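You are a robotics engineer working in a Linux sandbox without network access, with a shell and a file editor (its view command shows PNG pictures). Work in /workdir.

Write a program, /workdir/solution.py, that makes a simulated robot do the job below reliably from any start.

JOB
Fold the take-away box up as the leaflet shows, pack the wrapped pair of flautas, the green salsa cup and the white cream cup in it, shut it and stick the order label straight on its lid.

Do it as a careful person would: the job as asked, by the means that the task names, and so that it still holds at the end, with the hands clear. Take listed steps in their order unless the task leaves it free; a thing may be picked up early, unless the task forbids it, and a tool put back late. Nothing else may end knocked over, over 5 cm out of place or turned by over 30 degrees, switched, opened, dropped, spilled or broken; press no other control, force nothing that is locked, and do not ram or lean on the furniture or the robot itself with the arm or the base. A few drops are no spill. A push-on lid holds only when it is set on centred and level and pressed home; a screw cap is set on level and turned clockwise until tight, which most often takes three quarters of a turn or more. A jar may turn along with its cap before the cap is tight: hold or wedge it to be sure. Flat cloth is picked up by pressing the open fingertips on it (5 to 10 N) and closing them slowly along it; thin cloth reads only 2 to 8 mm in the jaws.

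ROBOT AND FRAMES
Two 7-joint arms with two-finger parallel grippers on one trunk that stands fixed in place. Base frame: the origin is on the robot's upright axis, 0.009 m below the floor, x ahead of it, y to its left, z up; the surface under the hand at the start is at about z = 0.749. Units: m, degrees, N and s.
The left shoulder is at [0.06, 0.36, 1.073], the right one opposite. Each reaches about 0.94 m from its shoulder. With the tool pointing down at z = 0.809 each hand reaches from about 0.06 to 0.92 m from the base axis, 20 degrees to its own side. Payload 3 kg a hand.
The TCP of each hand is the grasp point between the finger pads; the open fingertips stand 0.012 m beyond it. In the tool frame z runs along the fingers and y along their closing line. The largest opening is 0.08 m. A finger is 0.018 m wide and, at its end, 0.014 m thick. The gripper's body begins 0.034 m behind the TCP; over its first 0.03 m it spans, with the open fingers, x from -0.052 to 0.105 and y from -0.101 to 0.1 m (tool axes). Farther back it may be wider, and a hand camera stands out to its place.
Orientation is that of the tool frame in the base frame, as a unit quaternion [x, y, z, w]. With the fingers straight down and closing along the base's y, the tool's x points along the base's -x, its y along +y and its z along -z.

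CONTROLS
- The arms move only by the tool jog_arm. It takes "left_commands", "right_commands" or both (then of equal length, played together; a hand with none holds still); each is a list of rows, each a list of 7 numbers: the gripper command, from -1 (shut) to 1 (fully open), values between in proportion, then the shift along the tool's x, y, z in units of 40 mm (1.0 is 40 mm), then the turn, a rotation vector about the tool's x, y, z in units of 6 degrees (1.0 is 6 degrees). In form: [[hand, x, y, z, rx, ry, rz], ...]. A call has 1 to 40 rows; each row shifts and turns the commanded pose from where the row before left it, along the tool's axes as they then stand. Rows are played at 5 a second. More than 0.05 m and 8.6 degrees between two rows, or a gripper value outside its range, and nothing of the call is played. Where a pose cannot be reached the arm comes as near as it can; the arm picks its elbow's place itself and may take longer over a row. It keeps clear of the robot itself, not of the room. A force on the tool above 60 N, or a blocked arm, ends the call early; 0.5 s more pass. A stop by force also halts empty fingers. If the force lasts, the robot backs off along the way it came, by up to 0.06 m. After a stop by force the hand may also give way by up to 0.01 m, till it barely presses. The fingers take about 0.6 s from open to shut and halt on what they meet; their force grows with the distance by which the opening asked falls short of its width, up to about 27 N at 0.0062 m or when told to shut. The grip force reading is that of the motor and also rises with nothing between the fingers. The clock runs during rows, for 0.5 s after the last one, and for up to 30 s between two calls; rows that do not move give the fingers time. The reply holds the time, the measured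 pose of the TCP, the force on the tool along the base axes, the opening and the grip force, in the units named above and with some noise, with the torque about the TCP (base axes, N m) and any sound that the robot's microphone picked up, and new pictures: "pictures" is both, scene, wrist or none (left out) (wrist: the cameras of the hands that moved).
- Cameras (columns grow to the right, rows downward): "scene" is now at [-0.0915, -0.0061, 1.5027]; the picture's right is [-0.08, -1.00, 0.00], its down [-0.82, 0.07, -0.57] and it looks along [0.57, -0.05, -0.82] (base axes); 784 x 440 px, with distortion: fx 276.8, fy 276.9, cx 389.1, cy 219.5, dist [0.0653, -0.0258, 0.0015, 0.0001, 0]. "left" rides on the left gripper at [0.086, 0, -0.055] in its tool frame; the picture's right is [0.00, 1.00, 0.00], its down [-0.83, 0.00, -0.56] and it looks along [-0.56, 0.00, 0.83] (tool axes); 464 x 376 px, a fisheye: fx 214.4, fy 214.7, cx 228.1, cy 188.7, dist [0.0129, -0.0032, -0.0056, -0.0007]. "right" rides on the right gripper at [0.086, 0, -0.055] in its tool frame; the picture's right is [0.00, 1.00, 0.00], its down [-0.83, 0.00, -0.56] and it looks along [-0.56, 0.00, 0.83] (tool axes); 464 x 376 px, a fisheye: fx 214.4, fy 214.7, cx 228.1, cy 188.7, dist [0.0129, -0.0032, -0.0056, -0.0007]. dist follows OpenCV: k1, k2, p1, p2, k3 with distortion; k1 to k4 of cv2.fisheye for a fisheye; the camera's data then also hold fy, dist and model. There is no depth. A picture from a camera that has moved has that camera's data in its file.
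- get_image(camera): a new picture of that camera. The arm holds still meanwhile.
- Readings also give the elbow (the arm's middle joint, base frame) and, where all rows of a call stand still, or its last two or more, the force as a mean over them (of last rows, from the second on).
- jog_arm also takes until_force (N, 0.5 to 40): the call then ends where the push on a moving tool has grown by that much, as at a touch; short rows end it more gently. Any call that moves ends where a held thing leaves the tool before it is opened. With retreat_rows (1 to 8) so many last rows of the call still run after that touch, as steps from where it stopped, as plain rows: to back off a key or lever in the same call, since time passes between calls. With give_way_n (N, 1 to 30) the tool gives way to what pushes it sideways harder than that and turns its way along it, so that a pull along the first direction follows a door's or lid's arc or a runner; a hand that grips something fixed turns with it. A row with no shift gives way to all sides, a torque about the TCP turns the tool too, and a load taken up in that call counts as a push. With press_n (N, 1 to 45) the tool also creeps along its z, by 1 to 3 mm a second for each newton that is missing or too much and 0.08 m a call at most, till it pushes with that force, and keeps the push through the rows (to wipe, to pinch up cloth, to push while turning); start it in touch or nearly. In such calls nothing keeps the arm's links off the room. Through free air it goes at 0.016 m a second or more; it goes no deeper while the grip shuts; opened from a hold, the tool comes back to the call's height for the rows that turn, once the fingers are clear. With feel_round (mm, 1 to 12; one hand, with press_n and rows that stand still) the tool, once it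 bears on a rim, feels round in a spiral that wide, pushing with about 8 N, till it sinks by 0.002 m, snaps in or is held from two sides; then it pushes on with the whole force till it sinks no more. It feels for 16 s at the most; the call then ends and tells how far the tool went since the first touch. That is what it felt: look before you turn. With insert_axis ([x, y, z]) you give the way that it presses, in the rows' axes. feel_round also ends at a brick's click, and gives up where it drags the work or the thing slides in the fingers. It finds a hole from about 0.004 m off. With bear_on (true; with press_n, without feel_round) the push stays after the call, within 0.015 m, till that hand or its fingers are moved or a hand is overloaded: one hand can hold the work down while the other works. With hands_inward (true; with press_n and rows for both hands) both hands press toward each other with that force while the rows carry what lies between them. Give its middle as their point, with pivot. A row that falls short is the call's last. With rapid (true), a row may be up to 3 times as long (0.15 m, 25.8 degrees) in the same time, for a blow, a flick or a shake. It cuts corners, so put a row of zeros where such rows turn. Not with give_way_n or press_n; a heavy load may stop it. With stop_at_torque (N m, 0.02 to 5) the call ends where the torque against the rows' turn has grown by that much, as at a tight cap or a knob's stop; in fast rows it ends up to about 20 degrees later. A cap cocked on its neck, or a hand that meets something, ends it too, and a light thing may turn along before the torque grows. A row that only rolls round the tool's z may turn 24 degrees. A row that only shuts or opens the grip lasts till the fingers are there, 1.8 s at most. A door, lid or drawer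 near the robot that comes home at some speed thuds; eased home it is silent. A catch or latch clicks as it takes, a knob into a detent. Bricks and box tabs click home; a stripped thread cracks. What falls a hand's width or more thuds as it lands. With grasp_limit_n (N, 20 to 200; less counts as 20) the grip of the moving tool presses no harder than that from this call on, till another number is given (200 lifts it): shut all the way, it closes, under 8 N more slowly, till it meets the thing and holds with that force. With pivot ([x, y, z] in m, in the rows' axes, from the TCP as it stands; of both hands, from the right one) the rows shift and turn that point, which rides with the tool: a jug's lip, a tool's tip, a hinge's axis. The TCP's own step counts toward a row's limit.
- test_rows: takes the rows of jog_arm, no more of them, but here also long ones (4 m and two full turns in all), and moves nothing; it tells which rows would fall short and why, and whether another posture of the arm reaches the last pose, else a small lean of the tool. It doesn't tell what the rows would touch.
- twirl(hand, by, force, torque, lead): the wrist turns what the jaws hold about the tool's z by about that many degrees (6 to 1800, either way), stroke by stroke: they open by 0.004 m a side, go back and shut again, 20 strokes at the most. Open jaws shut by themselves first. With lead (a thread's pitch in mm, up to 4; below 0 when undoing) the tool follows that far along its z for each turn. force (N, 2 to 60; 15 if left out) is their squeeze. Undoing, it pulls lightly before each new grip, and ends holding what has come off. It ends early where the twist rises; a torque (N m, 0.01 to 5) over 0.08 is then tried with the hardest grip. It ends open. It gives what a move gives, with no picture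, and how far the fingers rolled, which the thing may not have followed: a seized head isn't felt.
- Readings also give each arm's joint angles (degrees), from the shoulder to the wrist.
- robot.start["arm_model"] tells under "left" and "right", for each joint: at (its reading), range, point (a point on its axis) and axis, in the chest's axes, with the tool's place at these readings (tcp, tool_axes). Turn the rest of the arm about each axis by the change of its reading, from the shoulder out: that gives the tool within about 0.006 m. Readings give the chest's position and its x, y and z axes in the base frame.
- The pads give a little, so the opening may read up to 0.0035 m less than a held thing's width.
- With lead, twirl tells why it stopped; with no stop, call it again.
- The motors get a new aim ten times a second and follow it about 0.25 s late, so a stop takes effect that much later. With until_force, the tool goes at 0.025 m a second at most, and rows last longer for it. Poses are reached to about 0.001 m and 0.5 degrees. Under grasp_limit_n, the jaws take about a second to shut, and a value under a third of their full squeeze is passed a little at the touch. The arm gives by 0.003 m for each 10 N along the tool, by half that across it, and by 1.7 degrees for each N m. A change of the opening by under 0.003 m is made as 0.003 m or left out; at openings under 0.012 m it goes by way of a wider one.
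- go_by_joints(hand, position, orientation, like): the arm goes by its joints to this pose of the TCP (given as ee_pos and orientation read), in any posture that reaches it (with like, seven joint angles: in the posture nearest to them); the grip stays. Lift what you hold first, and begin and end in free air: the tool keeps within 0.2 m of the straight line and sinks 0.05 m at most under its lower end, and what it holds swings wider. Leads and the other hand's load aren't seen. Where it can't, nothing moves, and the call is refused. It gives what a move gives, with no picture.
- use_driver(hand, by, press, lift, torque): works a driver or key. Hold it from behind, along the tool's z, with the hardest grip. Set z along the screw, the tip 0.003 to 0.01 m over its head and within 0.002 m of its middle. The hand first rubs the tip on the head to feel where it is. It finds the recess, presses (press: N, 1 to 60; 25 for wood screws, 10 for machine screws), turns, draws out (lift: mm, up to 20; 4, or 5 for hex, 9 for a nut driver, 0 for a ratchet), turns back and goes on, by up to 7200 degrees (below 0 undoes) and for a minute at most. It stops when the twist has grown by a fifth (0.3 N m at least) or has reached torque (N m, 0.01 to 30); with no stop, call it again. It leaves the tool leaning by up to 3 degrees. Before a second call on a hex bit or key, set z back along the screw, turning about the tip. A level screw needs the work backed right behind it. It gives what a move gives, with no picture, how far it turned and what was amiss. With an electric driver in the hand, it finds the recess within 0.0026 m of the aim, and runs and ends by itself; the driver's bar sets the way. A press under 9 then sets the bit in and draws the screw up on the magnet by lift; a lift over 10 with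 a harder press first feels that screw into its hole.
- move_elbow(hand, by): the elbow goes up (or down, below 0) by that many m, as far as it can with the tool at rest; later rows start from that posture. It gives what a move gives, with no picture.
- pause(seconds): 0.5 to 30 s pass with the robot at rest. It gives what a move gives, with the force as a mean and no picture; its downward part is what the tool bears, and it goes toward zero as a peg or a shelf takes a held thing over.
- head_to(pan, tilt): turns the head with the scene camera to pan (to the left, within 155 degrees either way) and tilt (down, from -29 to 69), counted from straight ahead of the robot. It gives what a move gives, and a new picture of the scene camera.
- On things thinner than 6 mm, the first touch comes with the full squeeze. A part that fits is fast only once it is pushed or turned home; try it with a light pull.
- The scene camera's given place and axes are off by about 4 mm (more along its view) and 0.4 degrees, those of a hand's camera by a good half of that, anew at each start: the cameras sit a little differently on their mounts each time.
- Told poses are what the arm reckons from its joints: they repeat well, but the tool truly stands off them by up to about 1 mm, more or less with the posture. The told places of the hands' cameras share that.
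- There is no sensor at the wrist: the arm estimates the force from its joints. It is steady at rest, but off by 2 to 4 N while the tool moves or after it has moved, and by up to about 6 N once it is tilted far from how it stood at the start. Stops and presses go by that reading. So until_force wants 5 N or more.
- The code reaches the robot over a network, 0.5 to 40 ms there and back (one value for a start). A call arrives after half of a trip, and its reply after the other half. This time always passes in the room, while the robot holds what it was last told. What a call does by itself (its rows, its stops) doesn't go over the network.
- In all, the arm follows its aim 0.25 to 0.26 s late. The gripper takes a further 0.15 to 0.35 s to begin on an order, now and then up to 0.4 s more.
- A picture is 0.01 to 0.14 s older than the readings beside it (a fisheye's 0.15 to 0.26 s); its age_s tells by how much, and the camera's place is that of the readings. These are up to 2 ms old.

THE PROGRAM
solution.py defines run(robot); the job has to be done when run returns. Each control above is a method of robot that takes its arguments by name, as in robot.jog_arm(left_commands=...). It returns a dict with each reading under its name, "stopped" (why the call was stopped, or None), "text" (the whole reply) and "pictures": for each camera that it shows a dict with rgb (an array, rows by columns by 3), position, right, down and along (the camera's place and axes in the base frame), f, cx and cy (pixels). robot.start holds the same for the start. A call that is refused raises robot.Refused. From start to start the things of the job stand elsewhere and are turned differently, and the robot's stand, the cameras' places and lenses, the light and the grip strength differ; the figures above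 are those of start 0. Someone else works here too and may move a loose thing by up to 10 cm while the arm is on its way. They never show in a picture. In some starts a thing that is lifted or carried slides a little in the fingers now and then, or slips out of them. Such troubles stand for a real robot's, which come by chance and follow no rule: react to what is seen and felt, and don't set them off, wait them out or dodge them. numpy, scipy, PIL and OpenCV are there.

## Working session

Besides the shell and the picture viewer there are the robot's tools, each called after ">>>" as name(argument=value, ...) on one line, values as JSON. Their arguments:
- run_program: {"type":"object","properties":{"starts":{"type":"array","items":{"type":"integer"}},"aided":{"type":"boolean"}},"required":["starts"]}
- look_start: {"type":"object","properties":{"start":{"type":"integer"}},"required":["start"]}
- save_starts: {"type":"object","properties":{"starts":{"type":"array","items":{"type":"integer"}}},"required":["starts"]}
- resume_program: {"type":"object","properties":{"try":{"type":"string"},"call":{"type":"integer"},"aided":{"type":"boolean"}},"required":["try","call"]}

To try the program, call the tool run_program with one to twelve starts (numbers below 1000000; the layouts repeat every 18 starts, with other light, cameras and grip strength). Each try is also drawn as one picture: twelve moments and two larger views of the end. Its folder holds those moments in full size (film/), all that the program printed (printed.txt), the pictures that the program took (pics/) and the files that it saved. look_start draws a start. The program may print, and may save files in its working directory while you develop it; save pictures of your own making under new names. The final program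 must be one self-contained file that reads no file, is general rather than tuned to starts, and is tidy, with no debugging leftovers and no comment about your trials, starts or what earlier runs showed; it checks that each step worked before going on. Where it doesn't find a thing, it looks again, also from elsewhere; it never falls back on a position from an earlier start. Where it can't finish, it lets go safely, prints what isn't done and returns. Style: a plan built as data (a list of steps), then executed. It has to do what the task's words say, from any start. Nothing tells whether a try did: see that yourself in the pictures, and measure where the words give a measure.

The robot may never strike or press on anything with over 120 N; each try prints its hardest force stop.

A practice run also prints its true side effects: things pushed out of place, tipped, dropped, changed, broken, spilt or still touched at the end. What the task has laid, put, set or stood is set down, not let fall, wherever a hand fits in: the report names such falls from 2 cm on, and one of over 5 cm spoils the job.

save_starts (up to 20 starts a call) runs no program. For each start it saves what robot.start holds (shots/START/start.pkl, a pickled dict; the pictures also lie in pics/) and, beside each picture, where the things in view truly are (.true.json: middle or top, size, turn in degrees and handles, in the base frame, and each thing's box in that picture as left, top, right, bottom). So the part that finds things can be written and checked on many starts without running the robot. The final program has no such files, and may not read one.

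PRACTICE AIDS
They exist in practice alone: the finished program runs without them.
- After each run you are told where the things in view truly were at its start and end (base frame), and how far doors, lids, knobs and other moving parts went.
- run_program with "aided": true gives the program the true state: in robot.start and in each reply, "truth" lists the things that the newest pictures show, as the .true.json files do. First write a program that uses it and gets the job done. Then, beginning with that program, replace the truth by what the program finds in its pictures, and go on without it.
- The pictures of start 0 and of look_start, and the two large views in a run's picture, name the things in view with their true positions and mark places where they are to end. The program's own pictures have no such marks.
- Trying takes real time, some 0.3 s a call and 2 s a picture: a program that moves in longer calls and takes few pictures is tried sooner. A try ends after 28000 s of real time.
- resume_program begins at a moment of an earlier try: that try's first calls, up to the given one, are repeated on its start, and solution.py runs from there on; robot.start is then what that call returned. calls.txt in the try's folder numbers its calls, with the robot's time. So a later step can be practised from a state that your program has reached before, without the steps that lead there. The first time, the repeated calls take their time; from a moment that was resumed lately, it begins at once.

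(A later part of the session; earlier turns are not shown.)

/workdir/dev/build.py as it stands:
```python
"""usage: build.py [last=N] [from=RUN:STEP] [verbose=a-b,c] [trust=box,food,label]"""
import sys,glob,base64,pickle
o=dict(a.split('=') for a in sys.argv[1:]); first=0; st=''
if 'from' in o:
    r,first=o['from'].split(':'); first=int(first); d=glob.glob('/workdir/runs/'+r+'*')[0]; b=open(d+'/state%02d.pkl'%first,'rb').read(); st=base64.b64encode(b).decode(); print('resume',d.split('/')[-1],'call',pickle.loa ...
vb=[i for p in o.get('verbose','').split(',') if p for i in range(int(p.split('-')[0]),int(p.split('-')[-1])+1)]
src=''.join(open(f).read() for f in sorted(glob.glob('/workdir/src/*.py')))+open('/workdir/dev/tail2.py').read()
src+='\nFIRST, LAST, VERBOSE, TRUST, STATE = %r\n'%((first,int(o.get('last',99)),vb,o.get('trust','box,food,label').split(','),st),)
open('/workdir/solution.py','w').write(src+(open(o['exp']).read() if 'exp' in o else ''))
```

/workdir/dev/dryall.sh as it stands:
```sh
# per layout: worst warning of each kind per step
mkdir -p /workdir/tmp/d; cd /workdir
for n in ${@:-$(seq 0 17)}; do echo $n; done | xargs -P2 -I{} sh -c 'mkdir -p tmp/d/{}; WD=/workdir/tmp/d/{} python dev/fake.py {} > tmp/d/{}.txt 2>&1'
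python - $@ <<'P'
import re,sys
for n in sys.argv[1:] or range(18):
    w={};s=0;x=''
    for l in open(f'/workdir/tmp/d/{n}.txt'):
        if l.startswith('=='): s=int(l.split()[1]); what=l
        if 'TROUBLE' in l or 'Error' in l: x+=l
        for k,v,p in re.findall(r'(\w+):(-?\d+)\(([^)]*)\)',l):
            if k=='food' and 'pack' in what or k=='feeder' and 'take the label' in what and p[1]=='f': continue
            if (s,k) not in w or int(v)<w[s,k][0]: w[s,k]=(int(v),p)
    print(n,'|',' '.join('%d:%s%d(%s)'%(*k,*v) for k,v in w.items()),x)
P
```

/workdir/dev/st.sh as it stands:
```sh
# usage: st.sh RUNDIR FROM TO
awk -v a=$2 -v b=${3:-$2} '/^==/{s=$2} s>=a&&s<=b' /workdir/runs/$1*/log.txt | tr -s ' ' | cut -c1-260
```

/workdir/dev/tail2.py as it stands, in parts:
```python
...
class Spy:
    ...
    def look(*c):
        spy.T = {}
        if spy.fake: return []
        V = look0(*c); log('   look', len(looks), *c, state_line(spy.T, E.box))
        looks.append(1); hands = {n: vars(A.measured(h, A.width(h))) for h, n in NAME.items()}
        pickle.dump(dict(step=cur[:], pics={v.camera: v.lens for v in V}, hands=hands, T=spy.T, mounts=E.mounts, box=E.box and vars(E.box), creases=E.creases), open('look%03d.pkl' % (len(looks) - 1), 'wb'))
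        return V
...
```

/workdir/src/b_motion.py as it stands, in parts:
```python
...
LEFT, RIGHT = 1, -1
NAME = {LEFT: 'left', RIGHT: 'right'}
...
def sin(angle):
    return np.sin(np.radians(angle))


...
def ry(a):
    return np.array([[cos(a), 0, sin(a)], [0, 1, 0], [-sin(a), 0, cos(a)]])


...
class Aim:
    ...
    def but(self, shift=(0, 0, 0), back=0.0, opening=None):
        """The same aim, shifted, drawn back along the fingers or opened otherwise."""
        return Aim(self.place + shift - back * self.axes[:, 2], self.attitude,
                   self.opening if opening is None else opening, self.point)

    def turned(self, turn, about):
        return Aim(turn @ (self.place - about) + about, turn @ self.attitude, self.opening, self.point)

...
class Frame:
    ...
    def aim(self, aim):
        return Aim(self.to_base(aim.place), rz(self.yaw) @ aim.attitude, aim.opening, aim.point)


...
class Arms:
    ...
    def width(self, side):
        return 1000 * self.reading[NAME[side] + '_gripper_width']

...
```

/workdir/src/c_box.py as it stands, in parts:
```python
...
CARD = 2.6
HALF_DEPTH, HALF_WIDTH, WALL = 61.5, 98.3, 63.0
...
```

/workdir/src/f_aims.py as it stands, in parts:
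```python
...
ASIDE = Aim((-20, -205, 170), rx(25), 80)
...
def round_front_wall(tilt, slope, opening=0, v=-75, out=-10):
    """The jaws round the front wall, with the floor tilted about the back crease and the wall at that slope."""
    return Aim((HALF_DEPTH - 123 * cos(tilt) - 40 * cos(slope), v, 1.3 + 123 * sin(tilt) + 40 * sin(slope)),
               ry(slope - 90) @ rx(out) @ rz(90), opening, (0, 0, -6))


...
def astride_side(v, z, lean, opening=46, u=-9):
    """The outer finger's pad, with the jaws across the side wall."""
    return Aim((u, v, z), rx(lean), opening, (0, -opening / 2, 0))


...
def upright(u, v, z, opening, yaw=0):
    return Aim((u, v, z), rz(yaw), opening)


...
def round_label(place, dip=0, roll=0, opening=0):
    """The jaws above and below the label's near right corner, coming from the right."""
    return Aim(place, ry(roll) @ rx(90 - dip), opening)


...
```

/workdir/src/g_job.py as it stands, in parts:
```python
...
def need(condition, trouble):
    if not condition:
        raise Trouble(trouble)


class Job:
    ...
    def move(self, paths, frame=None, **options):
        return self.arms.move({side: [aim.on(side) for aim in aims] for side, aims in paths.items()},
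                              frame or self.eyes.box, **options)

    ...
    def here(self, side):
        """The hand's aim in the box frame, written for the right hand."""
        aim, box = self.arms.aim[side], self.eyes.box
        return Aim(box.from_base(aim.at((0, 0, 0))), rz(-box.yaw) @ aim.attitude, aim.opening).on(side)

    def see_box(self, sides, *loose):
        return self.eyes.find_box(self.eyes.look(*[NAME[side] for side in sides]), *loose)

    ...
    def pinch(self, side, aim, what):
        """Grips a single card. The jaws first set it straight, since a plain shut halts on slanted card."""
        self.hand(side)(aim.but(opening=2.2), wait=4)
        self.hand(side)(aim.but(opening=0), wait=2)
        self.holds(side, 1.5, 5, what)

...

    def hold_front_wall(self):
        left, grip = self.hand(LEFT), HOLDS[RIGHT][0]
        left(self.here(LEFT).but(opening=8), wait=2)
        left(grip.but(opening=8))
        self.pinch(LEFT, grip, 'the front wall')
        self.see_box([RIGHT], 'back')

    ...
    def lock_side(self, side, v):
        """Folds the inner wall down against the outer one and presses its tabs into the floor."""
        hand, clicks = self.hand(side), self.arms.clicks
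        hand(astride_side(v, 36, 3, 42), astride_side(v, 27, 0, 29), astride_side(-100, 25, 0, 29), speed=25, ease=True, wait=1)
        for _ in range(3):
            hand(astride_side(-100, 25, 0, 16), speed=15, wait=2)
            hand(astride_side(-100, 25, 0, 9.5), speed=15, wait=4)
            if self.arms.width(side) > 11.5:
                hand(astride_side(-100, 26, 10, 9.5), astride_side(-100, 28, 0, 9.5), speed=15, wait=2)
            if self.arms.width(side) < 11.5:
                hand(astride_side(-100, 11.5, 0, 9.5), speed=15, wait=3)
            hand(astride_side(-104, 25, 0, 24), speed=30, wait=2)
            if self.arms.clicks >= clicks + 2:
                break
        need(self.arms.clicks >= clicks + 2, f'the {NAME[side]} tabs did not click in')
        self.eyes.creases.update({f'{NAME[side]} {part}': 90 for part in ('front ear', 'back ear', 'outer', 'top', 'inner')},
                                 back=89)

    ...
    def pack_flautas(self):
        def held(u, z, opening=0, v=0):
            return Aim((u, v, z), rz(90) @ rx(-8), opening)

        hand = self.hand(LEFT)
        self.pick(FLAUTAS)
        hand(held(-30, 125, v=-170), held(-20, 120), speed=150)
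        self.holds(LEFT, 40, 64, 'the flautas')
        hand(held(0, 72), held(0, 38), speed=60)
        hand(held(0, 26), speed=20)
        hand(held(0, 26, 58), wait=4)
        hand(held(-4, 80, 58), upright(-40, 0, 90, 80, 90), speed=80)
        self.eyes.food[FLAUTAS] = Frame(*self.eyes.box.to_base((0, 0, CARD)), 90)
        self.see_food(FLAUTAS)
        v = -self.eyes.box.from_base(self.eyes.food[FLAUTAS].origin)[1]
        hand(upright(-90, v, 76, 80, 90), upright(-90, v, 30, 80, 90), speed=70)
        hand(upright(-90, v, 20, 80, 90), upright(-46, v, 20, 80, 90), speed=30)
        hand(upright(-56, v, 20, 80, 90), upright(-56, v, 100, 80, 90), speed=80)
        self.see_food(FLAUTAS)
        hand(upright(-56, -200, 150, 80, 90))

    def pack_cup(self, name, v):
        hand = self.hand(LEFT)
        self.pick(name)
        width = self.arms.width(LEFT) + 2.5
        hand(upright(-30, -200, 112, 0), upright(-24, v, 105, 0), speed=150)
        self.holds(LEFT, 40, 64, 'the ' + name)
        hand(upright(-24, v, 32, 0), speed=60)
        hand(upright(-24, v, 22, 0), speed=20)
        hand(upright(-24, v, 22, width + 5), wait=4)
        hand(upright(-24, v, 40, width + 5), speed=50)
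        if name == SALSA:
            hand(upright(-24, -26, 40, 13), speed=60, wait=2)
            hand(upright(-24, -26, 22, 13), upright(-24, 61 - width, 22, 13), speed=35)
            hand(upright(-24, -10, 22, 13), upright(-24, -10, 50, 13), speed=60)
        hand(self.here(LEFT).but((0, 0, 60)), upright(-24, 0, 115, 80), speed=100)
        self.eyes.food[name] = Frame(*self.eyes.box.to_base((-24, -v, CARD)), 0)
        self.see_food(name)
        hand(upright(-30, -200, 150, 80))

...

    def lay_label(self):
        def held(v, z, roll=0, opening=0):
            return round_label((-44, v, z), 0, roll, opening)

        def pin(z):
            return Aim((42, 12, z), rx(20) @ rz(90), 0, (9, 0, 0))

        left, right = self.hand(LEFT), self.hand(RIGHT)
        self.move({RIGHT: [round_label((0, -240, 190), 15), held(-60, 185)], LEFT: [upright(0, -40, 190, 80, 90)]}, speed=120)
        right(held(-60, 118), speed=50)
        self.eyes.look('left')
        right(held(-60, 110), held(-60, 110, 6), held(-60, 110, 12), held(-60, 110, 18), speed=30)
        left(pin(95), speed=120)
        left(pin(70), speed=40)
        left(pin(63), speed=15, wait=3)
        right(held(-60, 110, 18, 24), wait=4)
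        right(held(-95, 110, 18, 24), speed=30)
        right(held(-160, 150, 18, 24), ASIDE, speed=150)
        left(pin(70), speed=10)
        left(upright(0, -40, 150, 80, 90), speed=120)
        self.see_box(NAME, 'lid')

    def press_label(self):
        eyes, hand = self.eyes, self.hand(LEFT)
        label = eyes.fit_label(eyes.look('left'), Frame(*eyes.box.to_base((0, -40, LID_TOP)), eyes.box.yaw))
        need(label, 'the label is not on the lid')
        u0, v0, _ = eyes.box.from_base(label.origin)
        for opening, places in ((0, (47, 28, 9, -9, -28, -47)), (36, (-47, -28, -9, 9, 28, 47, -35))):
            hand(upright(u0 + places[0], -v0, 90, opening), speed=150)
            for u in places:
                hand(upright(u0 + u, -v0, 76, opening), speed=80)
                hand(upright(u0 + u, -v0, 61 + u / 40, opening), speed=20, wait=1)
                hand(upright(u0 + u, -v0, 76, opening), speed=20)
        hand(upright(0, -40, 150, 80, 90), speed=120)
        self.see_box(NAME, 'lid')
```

>>> resume_program(try="070_start13", call=126, aided=true)

```text
start 13: the program ran to its end; ended at 238 s after 25 calls; force stops 0; side effects: none; picture: runs/071_start13/film.png
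truly, at the start (base frame, m): take-away box middle [0.533, 0.114, 0.746], turned -134.0 degrees; wrapped pair of flautas middle [0.5, 0.517, 0.765], turned -22.0 degrees; take-away box inside top [0.536, 0.111, 0.748], turned -134.0 degrees; green salsa cup middle [0.428, 0.447, 0.765], turned -22.0 degrees; white cream cup middle [0.502, 0.417, 0.765], turned -22.0 degrees; order label middle [0.533, -0.37, 0.82], turned -63.0 degrees; take-away box right back ear middle [0.515, -0.038, 0.746], turned to 0.0 degrees (shut 90.0, open 0.0); take-away box right outer wall middle [0.443, 0.02, 0.746], turned to 0.0 degrees (shut 90.0, open 0.0); take-away box back wall middle [0.6, 0.05, 0.746], turned to -0.0 degrees (shut 90.0, open 0.0); take-away box right wall top middle [0.419, -0.006, 0.746], turned to 0.0 degrees (shut 90.0, open 0.0); take-away box right lid wing middle [0.591, -0.094, 0.746], turned to 0.0 degrees (shut 90.0, open 0.0); pink prep board middle [0.48, 0.468, 0.749], turned -22.0 degrees; take-away box right inner wall middle [0.396, -0.03, 0.746], turned to 0.0 degrees (shut 90.0, open 0.0); take-away box lid middle [0.666, -0.013, 0.746], turned to 0.0 degrees (shut 90.0, open 0.0); take-away box right front ear middle [0.382, 0.088, 0.746], turned to -0.0 degrees (shut 90.0, open 0.0); take-away box front wall middle [0.466, 0.178, 0.746], turned to 0.0 degrees (shut 90.0, open 0.0)
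truly, at the end (base frame, m): take-away box middle [0.457, -0.016, 0.746], turned -90.0 degrees; wrapped pair of flautas middle [0.5, 0.517, 0.765], turned -22.0 degrees; take-away box inside top [0.461, -0.016, 0.748], turned -90.0 degrees; green salsa cup middle [0.428, 0.447, 0.765], turned -22.0 degrees; white cream cup middle [0.502, 0.417, 0.765], turned -22.0 degrees; order label middle [0.533, -0.37, 0.82], turned -63.0 degrees; take-away box left inner wall middle [0.456, 0.075, 0.778], turned to 85.7 degrees (shut 90.0, open 0.0); take-away box left outer wall middle [0.456, 0.082, 0.778], turned to 89.6 degrees (shut 90.0, open 0.0); take-away box left front ear middle [0.422, 0.078, 0.777], turned to 89.5 degrees (shut 90.0, open 0.0); take-away box left wall top middle [0.456, 0.079, 0.809], turned to 93.6 degrees (shut 90.0, open 0.0); take-away box front wall middle [0.395, -0.017, 0.778], turned to 88.9 degrees (shut 90.0, open 0.0); take-away box back wall middle [0.519, -0.016, 0.778], turned to 88.9 degrees (shut 90.0, open 0.0); take-away box left lid wing middle [0.521, 0.094, 0.87], turned to -1.4 degrees (shut 90.0, open 0.0); take-away box right lid wing middle [0.522, -0.126, 0.87], turned to 0.1 degrees (shut 90.0, open 0.0); take-away box lid middle [0.521, -0.016, 0.869], turned to -0.4 degrees (shut 90.0, open 0.0); take-away box right wall top middle [0.458, -0.112, 0.81], turned to 81.4 degrees (shut 90.0, open 0.0)
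truly, parts that move: take-away box right back ear turns from 90 (shut) to 0 (open) degrees: 0 at the start, 0 to 129.3 on the way, 89.5 at the end; take-away box right outer wall turns from 90 (shut) to 0 (open) degrees: 0 at the start, 0 to 91 on the way, 89.6 at the end; take-away box back wall turns from 90 (shut) to 0 (open) degrees: -0 at the start, -0 to 89 on the way, 88.9 at the end; take-away box right wall top turns from 90 (shut) to 0 (open) degrees: 0 at the start, 0 to 97.7 on the way, 81.4 at the end; take-away box right lid wing turns from 90 (shut) to 0 (open) degrees: 0 at the start, 0 to 0.1 on the way, 0.1 at the end; take-away box right inner wall turns from 90 (shut) to 0 (open) degrees: 0 at the start, 0 to 110.1 on the way, 97.8 at the end; take-away box lid turns from 90 (shut) to 0 (open) degrees: 0 at the start, -1.2 to 0.4 on the way, -0.4 at the end; take-away box right front ear turns from 90 (shut) to 0 (open) degrees: -0 at the start, -0 to 138.5 on the way, 89.5 at the end
```

```bash
cd /workdir; dev/st.sh 071 13
```

```text
== 13 lock the left side @126
 t222 L[-9 100 27] d[0 -1 2] w29.4 :: box[1 -5 1] y-0 t0 BW=87 FW=87 LIW=56 LWT=99 tab[65.2 6.4]
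 t223 L[-9 105 28] w29.4 :: box[1 1 1] y-0 t0 BW=88 FW=87 LIW=58 LWT=99 tab[67.3 5.6]
 t225 L[-9 105 28] d[0 -1 2] w18.9 g19 :: box[2 7 2] y-0 t0 BW=88 FW=87 LWT=77 tab[79.0 4.5]
 t227 L[-9 104 28] w11.6 g5 :: box[2 3 2] y-0 t0 BW=88 FW=87 LIW=110 LWT=69 tab[90.7 4.2]
 t229 L[-9 103 28] w9.7 g25 :: box[2 1 2] y-0 t0 BW=88 FW=87 LIW=109 LWT=71 tab[92.1 4.0]
 t230 L[-9 102 28] w9.7 g25 :: box[2 2 2] y-0 t0 BW=88 FW=87 LIW=110 LWT=70 tab[92.0 4.0]
 t231 L[-9 102 25] d[-0 0 4] w9.7 g25 F[-4 3 10] :: box[2 2 1] y-0 t0 BW=88 FW=87 LIW=110 LWT=70 tab[92.1 4.0]
 t232 L[-9 103 22] d[-0 0 7] w9.7 g25 F[-7 5 18] :: box[2 2 1] y-0 t0 BW=88 FW=87 LIW=110 LWT=70 tab[92.0 4.0]
 t234 L[-9 103 19] d[0 -0 9] w9.7 g25 F[-9 7 25] :: box[2 2 1] y-0 t0 BW=88 FW=87 LIW=106 LWT=74 tab[92.1 3.6]
 t235 L[-9 103 16] d[0 -0 11] w9.7 g24 F[-10 9 30] heard: click, click :: box[2 2 1] y-0 t0 BW=88 FW=87 LIW=100 LWT=80 tab[92.0 2.9]
 t236 L[-9 103 12] d[0 -1 15] w9.7 g25 F[-12 8 37] :: box[2 2 1] y-0 t0 BW=88 FW=88 LIW=98 LWT=82 tab[92.1 2.7]
 t238 L[-9 104 25] w23.8 :: box[2 2 1] y-0 t0 BW=89 LIW=86 LWT=94 tab[90.9 1.4]
END box[2 2 1] y-0 t0 BW=89 LIW=86 LWT=94 tab[90.9 1.4]
```

```bash
cd /workdir && python - <<'P'
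p='src/g_job.py'; s=open(p).read()
a=s.index("        hand, clicks = self.hand(side), self.arms.clicks"); b=s.index("        need(self.arms.clicks >= clicks + 2")
s=s[:a]+'''        def pads(lean, width, z=28):
            return astride_side(v + 18 * sin(lean), z, lean, width)

        hand, clicks = self.hand(side), self.arms.clicks
        hand(astride_side(v, 36, 3, 42), pads(0, 29, 25), speed=25, ease=True)
        for _ in range(3):
            # The tabs catch on the floor; the hand's turn back toward upright lifts them over it.
            hand(pads(-4, 28, 27), pads(-8, 27), pads(-8, 17), speed=15, ease=True, wait=1)
            hand(pads(-8, 13).but(opening=8), wait=3)
            hand(*[pads(*pose).but(opening=8) for pose in ((-6.5, 12), (-5, 11), (-3.5, 10))], wait=3)
            if self.arms.width(side) > 10.5:
                hand(*[pads(lean, 10).but(opening=8) for lean in (-1, 2, 5, 5, 1, -3.5)], wait=2)
            if self.arms.width(side) < 11:
                hand(pads(-3.5, 10, 12).but(opening=8), speed=15, wait=1)
                hand(pads(-2, 12, 14).but(opening=13), wait=4)
            hand(pads(0, 24, 25), speed=30, ease=True, wait=1)
            if self.arms.clicks >= clicks + 2:
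                break
'''+s[b:]
s=s.replace("aim.but(opening=2.2), wait=4","aim.but(opening=3.2), wait=4")
s=s.replace('''        left(self.here(LEFT).but(opening=8), wait=2)
        left(grip.but(opening=8))
        self.pinch(LEFT, grip, 'the front wall')
''','''        slack = [aim.turned(ry(-30), (-HALF_DEPTH, 0, CARD / 2)) for aim in (round_front_wall(0, 90), grip)]
        left(slack[0], speed=60)
        left(slack[0].but(opening=12), wait=2)
        left(slack[1].but(opening=12))
        self.pinch(LEFT, slack[1], 'the front wall')
        left(grip, speed=60)
''')
s=s.replace('''    def hold_front_wall(self):
''','''    def hold_front_wall(self):
        """The left hand grips anew, leaning away from the right one, while the wall leans at its ease."""
''')
open(p,'w').write(s)
P
grep -n "offset" src/g_job.py; python dev/build.py last=4; dev/dryall.sh; python dev/build.py from=070_start2:8 last=8 verbose=8
```

```text
252:        offset = (0, self.here(RIGHT).place[1] - grip.place[1], 0)
253:        right(grip.but(offset, opening=20), speed=60)
254:        right(grip.but(offset), wait=3)
0 | 2:platform5(lfB) 4:joint1(l5) 
1 | 4:table-9(lbody) 4:joint1(l6) 4:IK-42() 
2 | 4:joint1(l6) 4:IK-8() 
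3 | 4:table-13(lbody) 4:joint1(l6) 4:IK-179() 
4 | 4:table-9(lcam) 4:joint1(l6) 4:IK-183() 
5 | 4:table-18(lbody) 4:joint1(l6) 4:IK-80() 
6 | 2:platform6(lbody) 4:joint1(l5) 
7 | 4:table-12(lbody) 4:joint1(l6) 4:IK-63() 
8 | 4:joint1(l5) 
9 | 4:table-13(lbody) 4:joint1(l6) 4:IK-169() 
10 | 4:table-21(lbody) 4:joint1(l6) 4:IK-123() 
11 | 4:table-14(lbody) 4:joint1(l6) 4:IK-159() 
12 | 4:table-12(lcam) 4:joint1(l6) 4:IK-142() 
13 | 4:table-16(lcam) 4:joint1(l6) 4:IK-185() 
14 | 4:table-16(lbody) 4:joint1(l6) 4:IK-165() 
15 | 4:table-23(lbody) 4:joint1(l6) 4:IK-135() 
16 | 4:table-17(lbody) 4:joint1(l6) 4:IK-102() 
17 | 4:table-16(lbody) 4:joint1(l6) 4:IK-70() 
resume 070_start2 call 77
```

>>> resume_program(try="070_start2", call=77, aided=true)

```text
start 2: the program ran to its end; ended at 146 s after 15 calls; force stops 0; side effects: order box front is still touched; order box right side is still touched; picture: runs/072_start2/film.png
truly, at the start (base frame, m): take-away box middle [0.484, -0.249, 0.751], turned -120.0 degrees; wrapped pair of flautas middle [0.453, 0.158, 0.77], turned 64.0 degrees; take-away box inside top [0.487, -0.251, 0.753], turned -120.0 degrees; green salsa cup middle [0.526, 0.074, 0.769], turned 64.0 degrees; white cream cup middle [0.563, 0.151, 0.769], turned 64.0 degrees; order label middle [0.526, -0.589, 0.825], turned -68.0 degrees; take-away box right wall top middle [0.4, -0.391, 0.751], turned to 0.0 degrees (shut 90.0, open 0.0); take-away box right back ear middle [0.501, -0.401, 0.751], turned to 0.0 degrees (shut 90.0, open 0.0); take-away box right outer wall middle [0.418, -0.361, 0.751], turned to 0.0 degrees (shut 90.0, open 0.0); take-away box right inner wall middle [0.383, -0.42, 0.751], turned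 to 0.0 degrees (shut 90.0, open 0.0); take-away box right lid wing middle [0.588, -0.438, 0.751], turned to 0.0 degrees (shut 90.0, open 0.0); label feeder middle [0.55, -0.579, 0.787], turned -68.0 degrees; take-away box right front ear middle [0.343, -0.308, 0.751], turned to -0.0 degrees (shut 90.0, open 0.0); take-away box back wall middle [0.564, -0.296, 0.751], turned to -0.0 degrees (shut 90.0, open 0.0); take-away box lid middle [0.643, -0.342, 0.751], turned to 0.0 degrees (shut 90.0, open 0.0); take-away box front wall middle [0.404, -0.202, 0.751], turned to 0.0 degrees (shut 90.0, open 0.0)
truly, at the end (base frame, m): take-away box middle [0.453, -0.201, 0.753], turned -89.0 degrees; wrapped pair of flautas middle [0.453, 0.158, 0.77], turned 64.0 degrees; take-away box inside top [0.457, -0.201, 0.755], turned -89.0 degrees; green salsa cup middle [0.527, 0.075, 0.769], turned 64.0 degrees; white cream cup middle [0.564, 0.152, 0.769], turned 64.0 degrees; order label middle [0.526, -0.589, 0.825], turned -68.0 degrees; take-away box right inner wall middle [0.454, -0.291, 0.787], turned to 87.5 degrees (shut 90.0, open 0.0); take-away box right outer wall middle [0.454, -0.298, 0.787], turned to 90.4 degrees (shut 90.0, open 0.0); take-away box right front ear middle [0.42, -0.295, 0.785], turned to 90.0 degrees (shut 90.0, open 0.0); take-away box right wall top middle [0.454, -0.294, 0.818], turned to 91.8 degrees (shut 90.0, open 0.0); take-away box right back ear middle [0.488, -0.295, 0.785], turned to 90.0 degrees (shut 90.0, open 0.0); take-away box left front ear middle [0.39, -0.078, 0.781], turned to 0.0 degrees (shut 90.0, open 0.0); take-away box front wall middle [0.391, -0.201, 0.784], turned to 89.4 degrees (shut 90.0, open 0.0); take-away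 box left outer wall middle [0.452, -0.071, 0.751], turned to 1.0 degrees (shut 90.0, open 0.0); take-away box back wall middle [0.515, -0.2, 0.785], turned to 89.4 degrees (shut 90.0, open 0.0); take-away box left wall top middle [0.451, -0.036, 0.752], turned to 1.2 degrees (shut 90.0, open 0.0)
truly, parts that move: take-away box right wall top turns from 90 (shut) to 0 (open) degrees: 0 at the start, 0 to 99.3 on the way, 91.8 at the end; take-away box right back ear turns from 90 (shut) to 0 (open) degrees: 0 at the start, 0 to 133.5 on the way, 90 at the end; take-away box right outer wall turns from 90 (shut) to 0 (open) degrees: 0 at the start, 0 to 90.6 on the way, 90.4 at the end; take-away box right inner wall turns from 90 (shut) to 0 (open) degrees: 0 at the start, 0 to 110.8 on the way, 87.5 at the end; take-away box right lid wing turns from 90 (shut) to 0 (open) degrees: 0 at the start, -0.1 to 0.1 on the way, -0.1 at the end; take-away box right front ear turns from 90 (shut) to 0 (open) degrees: -0 at the start, -0 to 136.3 on the way, 90 at the end; take-away box back wall turns from 90 (shut) to 0 (open) degrees: -0 at the start, -0 to 135.2 on the way, 89.4 at the end; take-away box lid turns from 90 (shut) to 0 (open) degrees: 0 at the start, 0 to 0.4 on the way, 0.4 at the end
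```

```bash
cd /workdir; dev/st.sh 072 8
```

```text
== 8 lock the right side @77
 t135 R[-9 -94 25] d[1 -2 1] w28.8 g6 F[-2 -8 7] :: box[3 5 1] y1 t0 BW=90 RIW=54 RWT=99 tab[63.5 7.2]
 t137 R[-9 -96 28] w20.2 g15 :: box[3 3 2] y1 t0 BW=90 RWT=78 tab[78.3 4.5]
 t139 R[-9 -96 28] d[1 -2 0] w10.9 g14 F[-0 -6 1] :: box[3 5 2] y1 t0 BW=90 RIW=111 RWT=69 tab[92.0 4.1]
 t141 R[-9 -95 28] d[1 -2 -0] w10.1 g9 F[-0 -6 -2] :: box[3 4 2] y1 t0 BW=90 RIW=110 RWT=70 tab[92.0 4.1]
 t143 R[-9 -95 12] d[2 -2 8] w10.4 g10 F[-6 -9 27] heard: click, click :: box[4 5 1] y1 t0 BW=89 RIW=96 RWT=85 tab[92.1 2.4]
 t145 R[-9 -94 14] d[2 -1 5] w13.4 F[-3 -6 15] :: box[3 5 1] y1 t0 BW=89 RIW=87 RWT=93 tab[91.6 1.4]
 t146 R[-9 -94 25] d[1 -2 -2] w24.9 g3 F[1 -8 -3] :: box[2 3 3] y1 t1 BW=89 RIW=88 RWT=92 tab[90.8 1.5]
END box[2 3 3] y1 t1 BW=89 RIW=88 RWT=92 tab[90.8 1.5]
```

```bash
cd /workdir && python - <<'P'
p='src/g_job.py'; s=open(p).read()
s=s.replace('''        slack = [aim.turned(ry(-30), (-HALF_DEPTH, 0, CARD / 2)) for aim in (round_front_wall(0, 90), grip)]
        left(slack[0], speed=60)
        left(slack[0].but(opening=12), wait=2)
        left(slack[1].but(opening=12))
        self.pinch(LEFT, slack[1], 'the front wall')
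        left(grip, speed=60)
''','''        left(self.here(LEFT).but(opening=8), wait=2)
        left(grip.but(opening=8))
        self.pinch(LEFT, grip, 'the front wall')
''').replace(", while the wall leans at its ease.",".")
s=s.replace('''        self.hand(side)(aim.but(opening=3.2), wait=4)
        self.hand(side)(aim.but(opening=0), wait=2)
''','''        for openings in ((3.2,), (12, 4.2), (12, 3.2)):
            for opening in openings:
                self.hand(side)(aim.but(opening=opening), wait=4)
            self.hand(side)(aim.but(opening=0), wait=1)
            if self.arms.width(side) < 3.6:
                break
''')
s=s.replace("hand(held(0, 26, 58), wait=4)\n        hand(held(-4, 80, 58), upright(-40, 0, 90, 80, 90), speed=80)","hand(held(0, 26, 58), wait=4)\n        hand(held(-4, 80, 58), upright(-40, 0, 90, 80, 90), speed=80, grasp_limit_n=200)")
s=s.replace("hand(upright(-24, v, 40, width + 5), speed=50)","hand(upright(-24, v, 40, width + 5), speed=50, grasp_limit_n=200)")
a=s.index("    def lay_label(self):"); b=s.index("    def press_label(self):")
s=s[:a]+'''    def lay_label(self):
        def held(z, roll=0, opening=0, u=-44, v=-60):
            return round_label((u, v, z), 0, roll, opening)

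        def pin(z, u=45):
            return upright(u, 36, z, 36, 180)

        left, right = self.hand(LEFT), self.hand(RIGHT)
        self.move({RIGHT: [round_label((0, -240, 190), 15), held(185)], LEFT: [upright(70, -40, 200, 36, 180)]}, speed=120)
        right(held(120), speed=50)
        left(pin(150, 70), speed=120)
        self.eyes.look('left')
        right(held(110), held(110, 6), held(110, 12), held(110, 18), speed=30)
        left(pin(100), speed=80)
        self.eyes.look('left')
        left(pin(70), speed=40)
        left(pin(62), speed=15, wait=3)
        right(held(110, 18, 24), wait=4)
        right(held(110, 18, 24, -56), speed=20)
        right(held(108, 18, 24, -85), speed=20)
        right(held(120, 18, 24, -85, -160), ASIDE, speed=150)
        left(pin(70), speed=10)
        left(upright(0, 20, 150, 80, 180), speed=120)
        self.see_box(NAME, 'lid')

'''+s[b:]
open(p,'w').write(s)
P
python dev/build.py; dev/dryall.sh
```

```text
0 | 2:platform5(lfB) 5:joint1(r4) 5:IK-7() 6:feeder12(rbody) 7:feeder9(rw7) 20:joint1(r3) 21:joint1(r3) 22:joint2(r3) 33:arms7(body/block) 
1 | 6:feeder12(rbody) 33:arms7(body/block) 
2 | 7:feeder-4(rw7) 33:table-9(rbody) 33:arms7(body/block) 
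3 | 7:feeder9(rw7) 25:joint1(l4) 25:IK-18() 33:joint3(r2) 33:arms7(body/block) 
4 | 7:feeder12(rw7) 7:joint2(r5) 29:arms10(body/w7) 33:joint1(r2) 33:arms7(body/block) 
5 | 5:joint3(r4) 6:feeder12(rbody) 7:feeder6(rw7) 33:joint4(r2) 33:arms7(body/block) 33:feeder9(rw7) 
6 | 2:platform6(lbody) 26:joint1(l4) 26:IK-7() 32:joint2(r4) 33:joint1(r2) 33:arms7(body/block) 33:feeder-6(rw7) 
7 | 33:joint1(r2) 33:arms7(body/block) 
8 | 33:arms7(body/block) 33:feeder-8(rw7) 
9 | 7:feeder7(rw7) 33:arms7(body/block) 
10 | 7:feeder9(rw7) 33:joint1(r2) 33:arms7(body/block) 
11 | 33:arms7(body/block) 
12 | 7:feeder8(rw7) 33:arms7(body/block) 
13 | 7:feeder10(rw7) 7:joint1(r5) 7:IK-8() 8:arms11(w5/w5) 33:table-9(rbody) 33:arms7(body/block) 
14 | 7:feeder6(rw7) 33:arms7(body/block) 33:table-8(rbody) 
15 | 33:joint1(r2) 33:table-9(rbody) 33:arms7(body/block) 
16 | 33:arms7(body/block) 
17 | 7:feeder12(rw7) 33:arms7(body/block) 
```

```bash
cd /workdir && python - <<'P'
p='src/g_job.py'; s=open(p).read()
s=s.replace("return upright(u, 36, z, 36, 180)","return upright(u, 36, z, 36, 170)")
s=s.replace("right(held(108, 18, 24, -85), speed=20)\n        right(held(120, 18, 24, -85, -160), ASIDE, speed=150)","right(held(110, 18, 24, -85), speed=20)\n        right(held(165, 10, 24, -95, -120), ASIDE, speed=150)")
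open(p,'w').write(s)
P
python dev/build.py; dev/dryall.sh 8 14; awk '/^==/{s=$2} s>=32&&s<=33' tmp/d/14.txt
```

```text
8 |  
14 | 7:feeder6(rw7) 
== 32 take the label @223
 t420 R[593 -401 924] w80.0  
 t423 R[-53 -56 0] w40.0  
 t424 R[-48 -26 0] w40.0 feeder:6(rfB) 
 t426 R[-48 -26 0] w0.0 feeder:6(rfB) 
 t429 R[4 -26 112] w0.0 feeder:3(rfB) 
== 33 lay the label @228
 t434 R[-44 -60 185] w0.0 L[70 40 200] w36.0  
 t436 R[-44 -60 120] w0.0  
 t437 L[70 -36 150] w36.0  
 t439 R[-44 -60 110] w0.0  
 t440 L[45 -36 100] w36.0  
 t441 L[45 -36 70] w36.0  
 t443 L[45 -36 62] w36.0  
 t444 R[-44 -60 110] w24.0  
 t446 R[-56 -60 110] w24.0  
 t448 R[-85 -60 110] w24.0  
 t451 R[-20 -205 170] w80.0  
 t452 L[45 -36 70] w36.0  
 t453 L[0 -20 150] w80.0  
```

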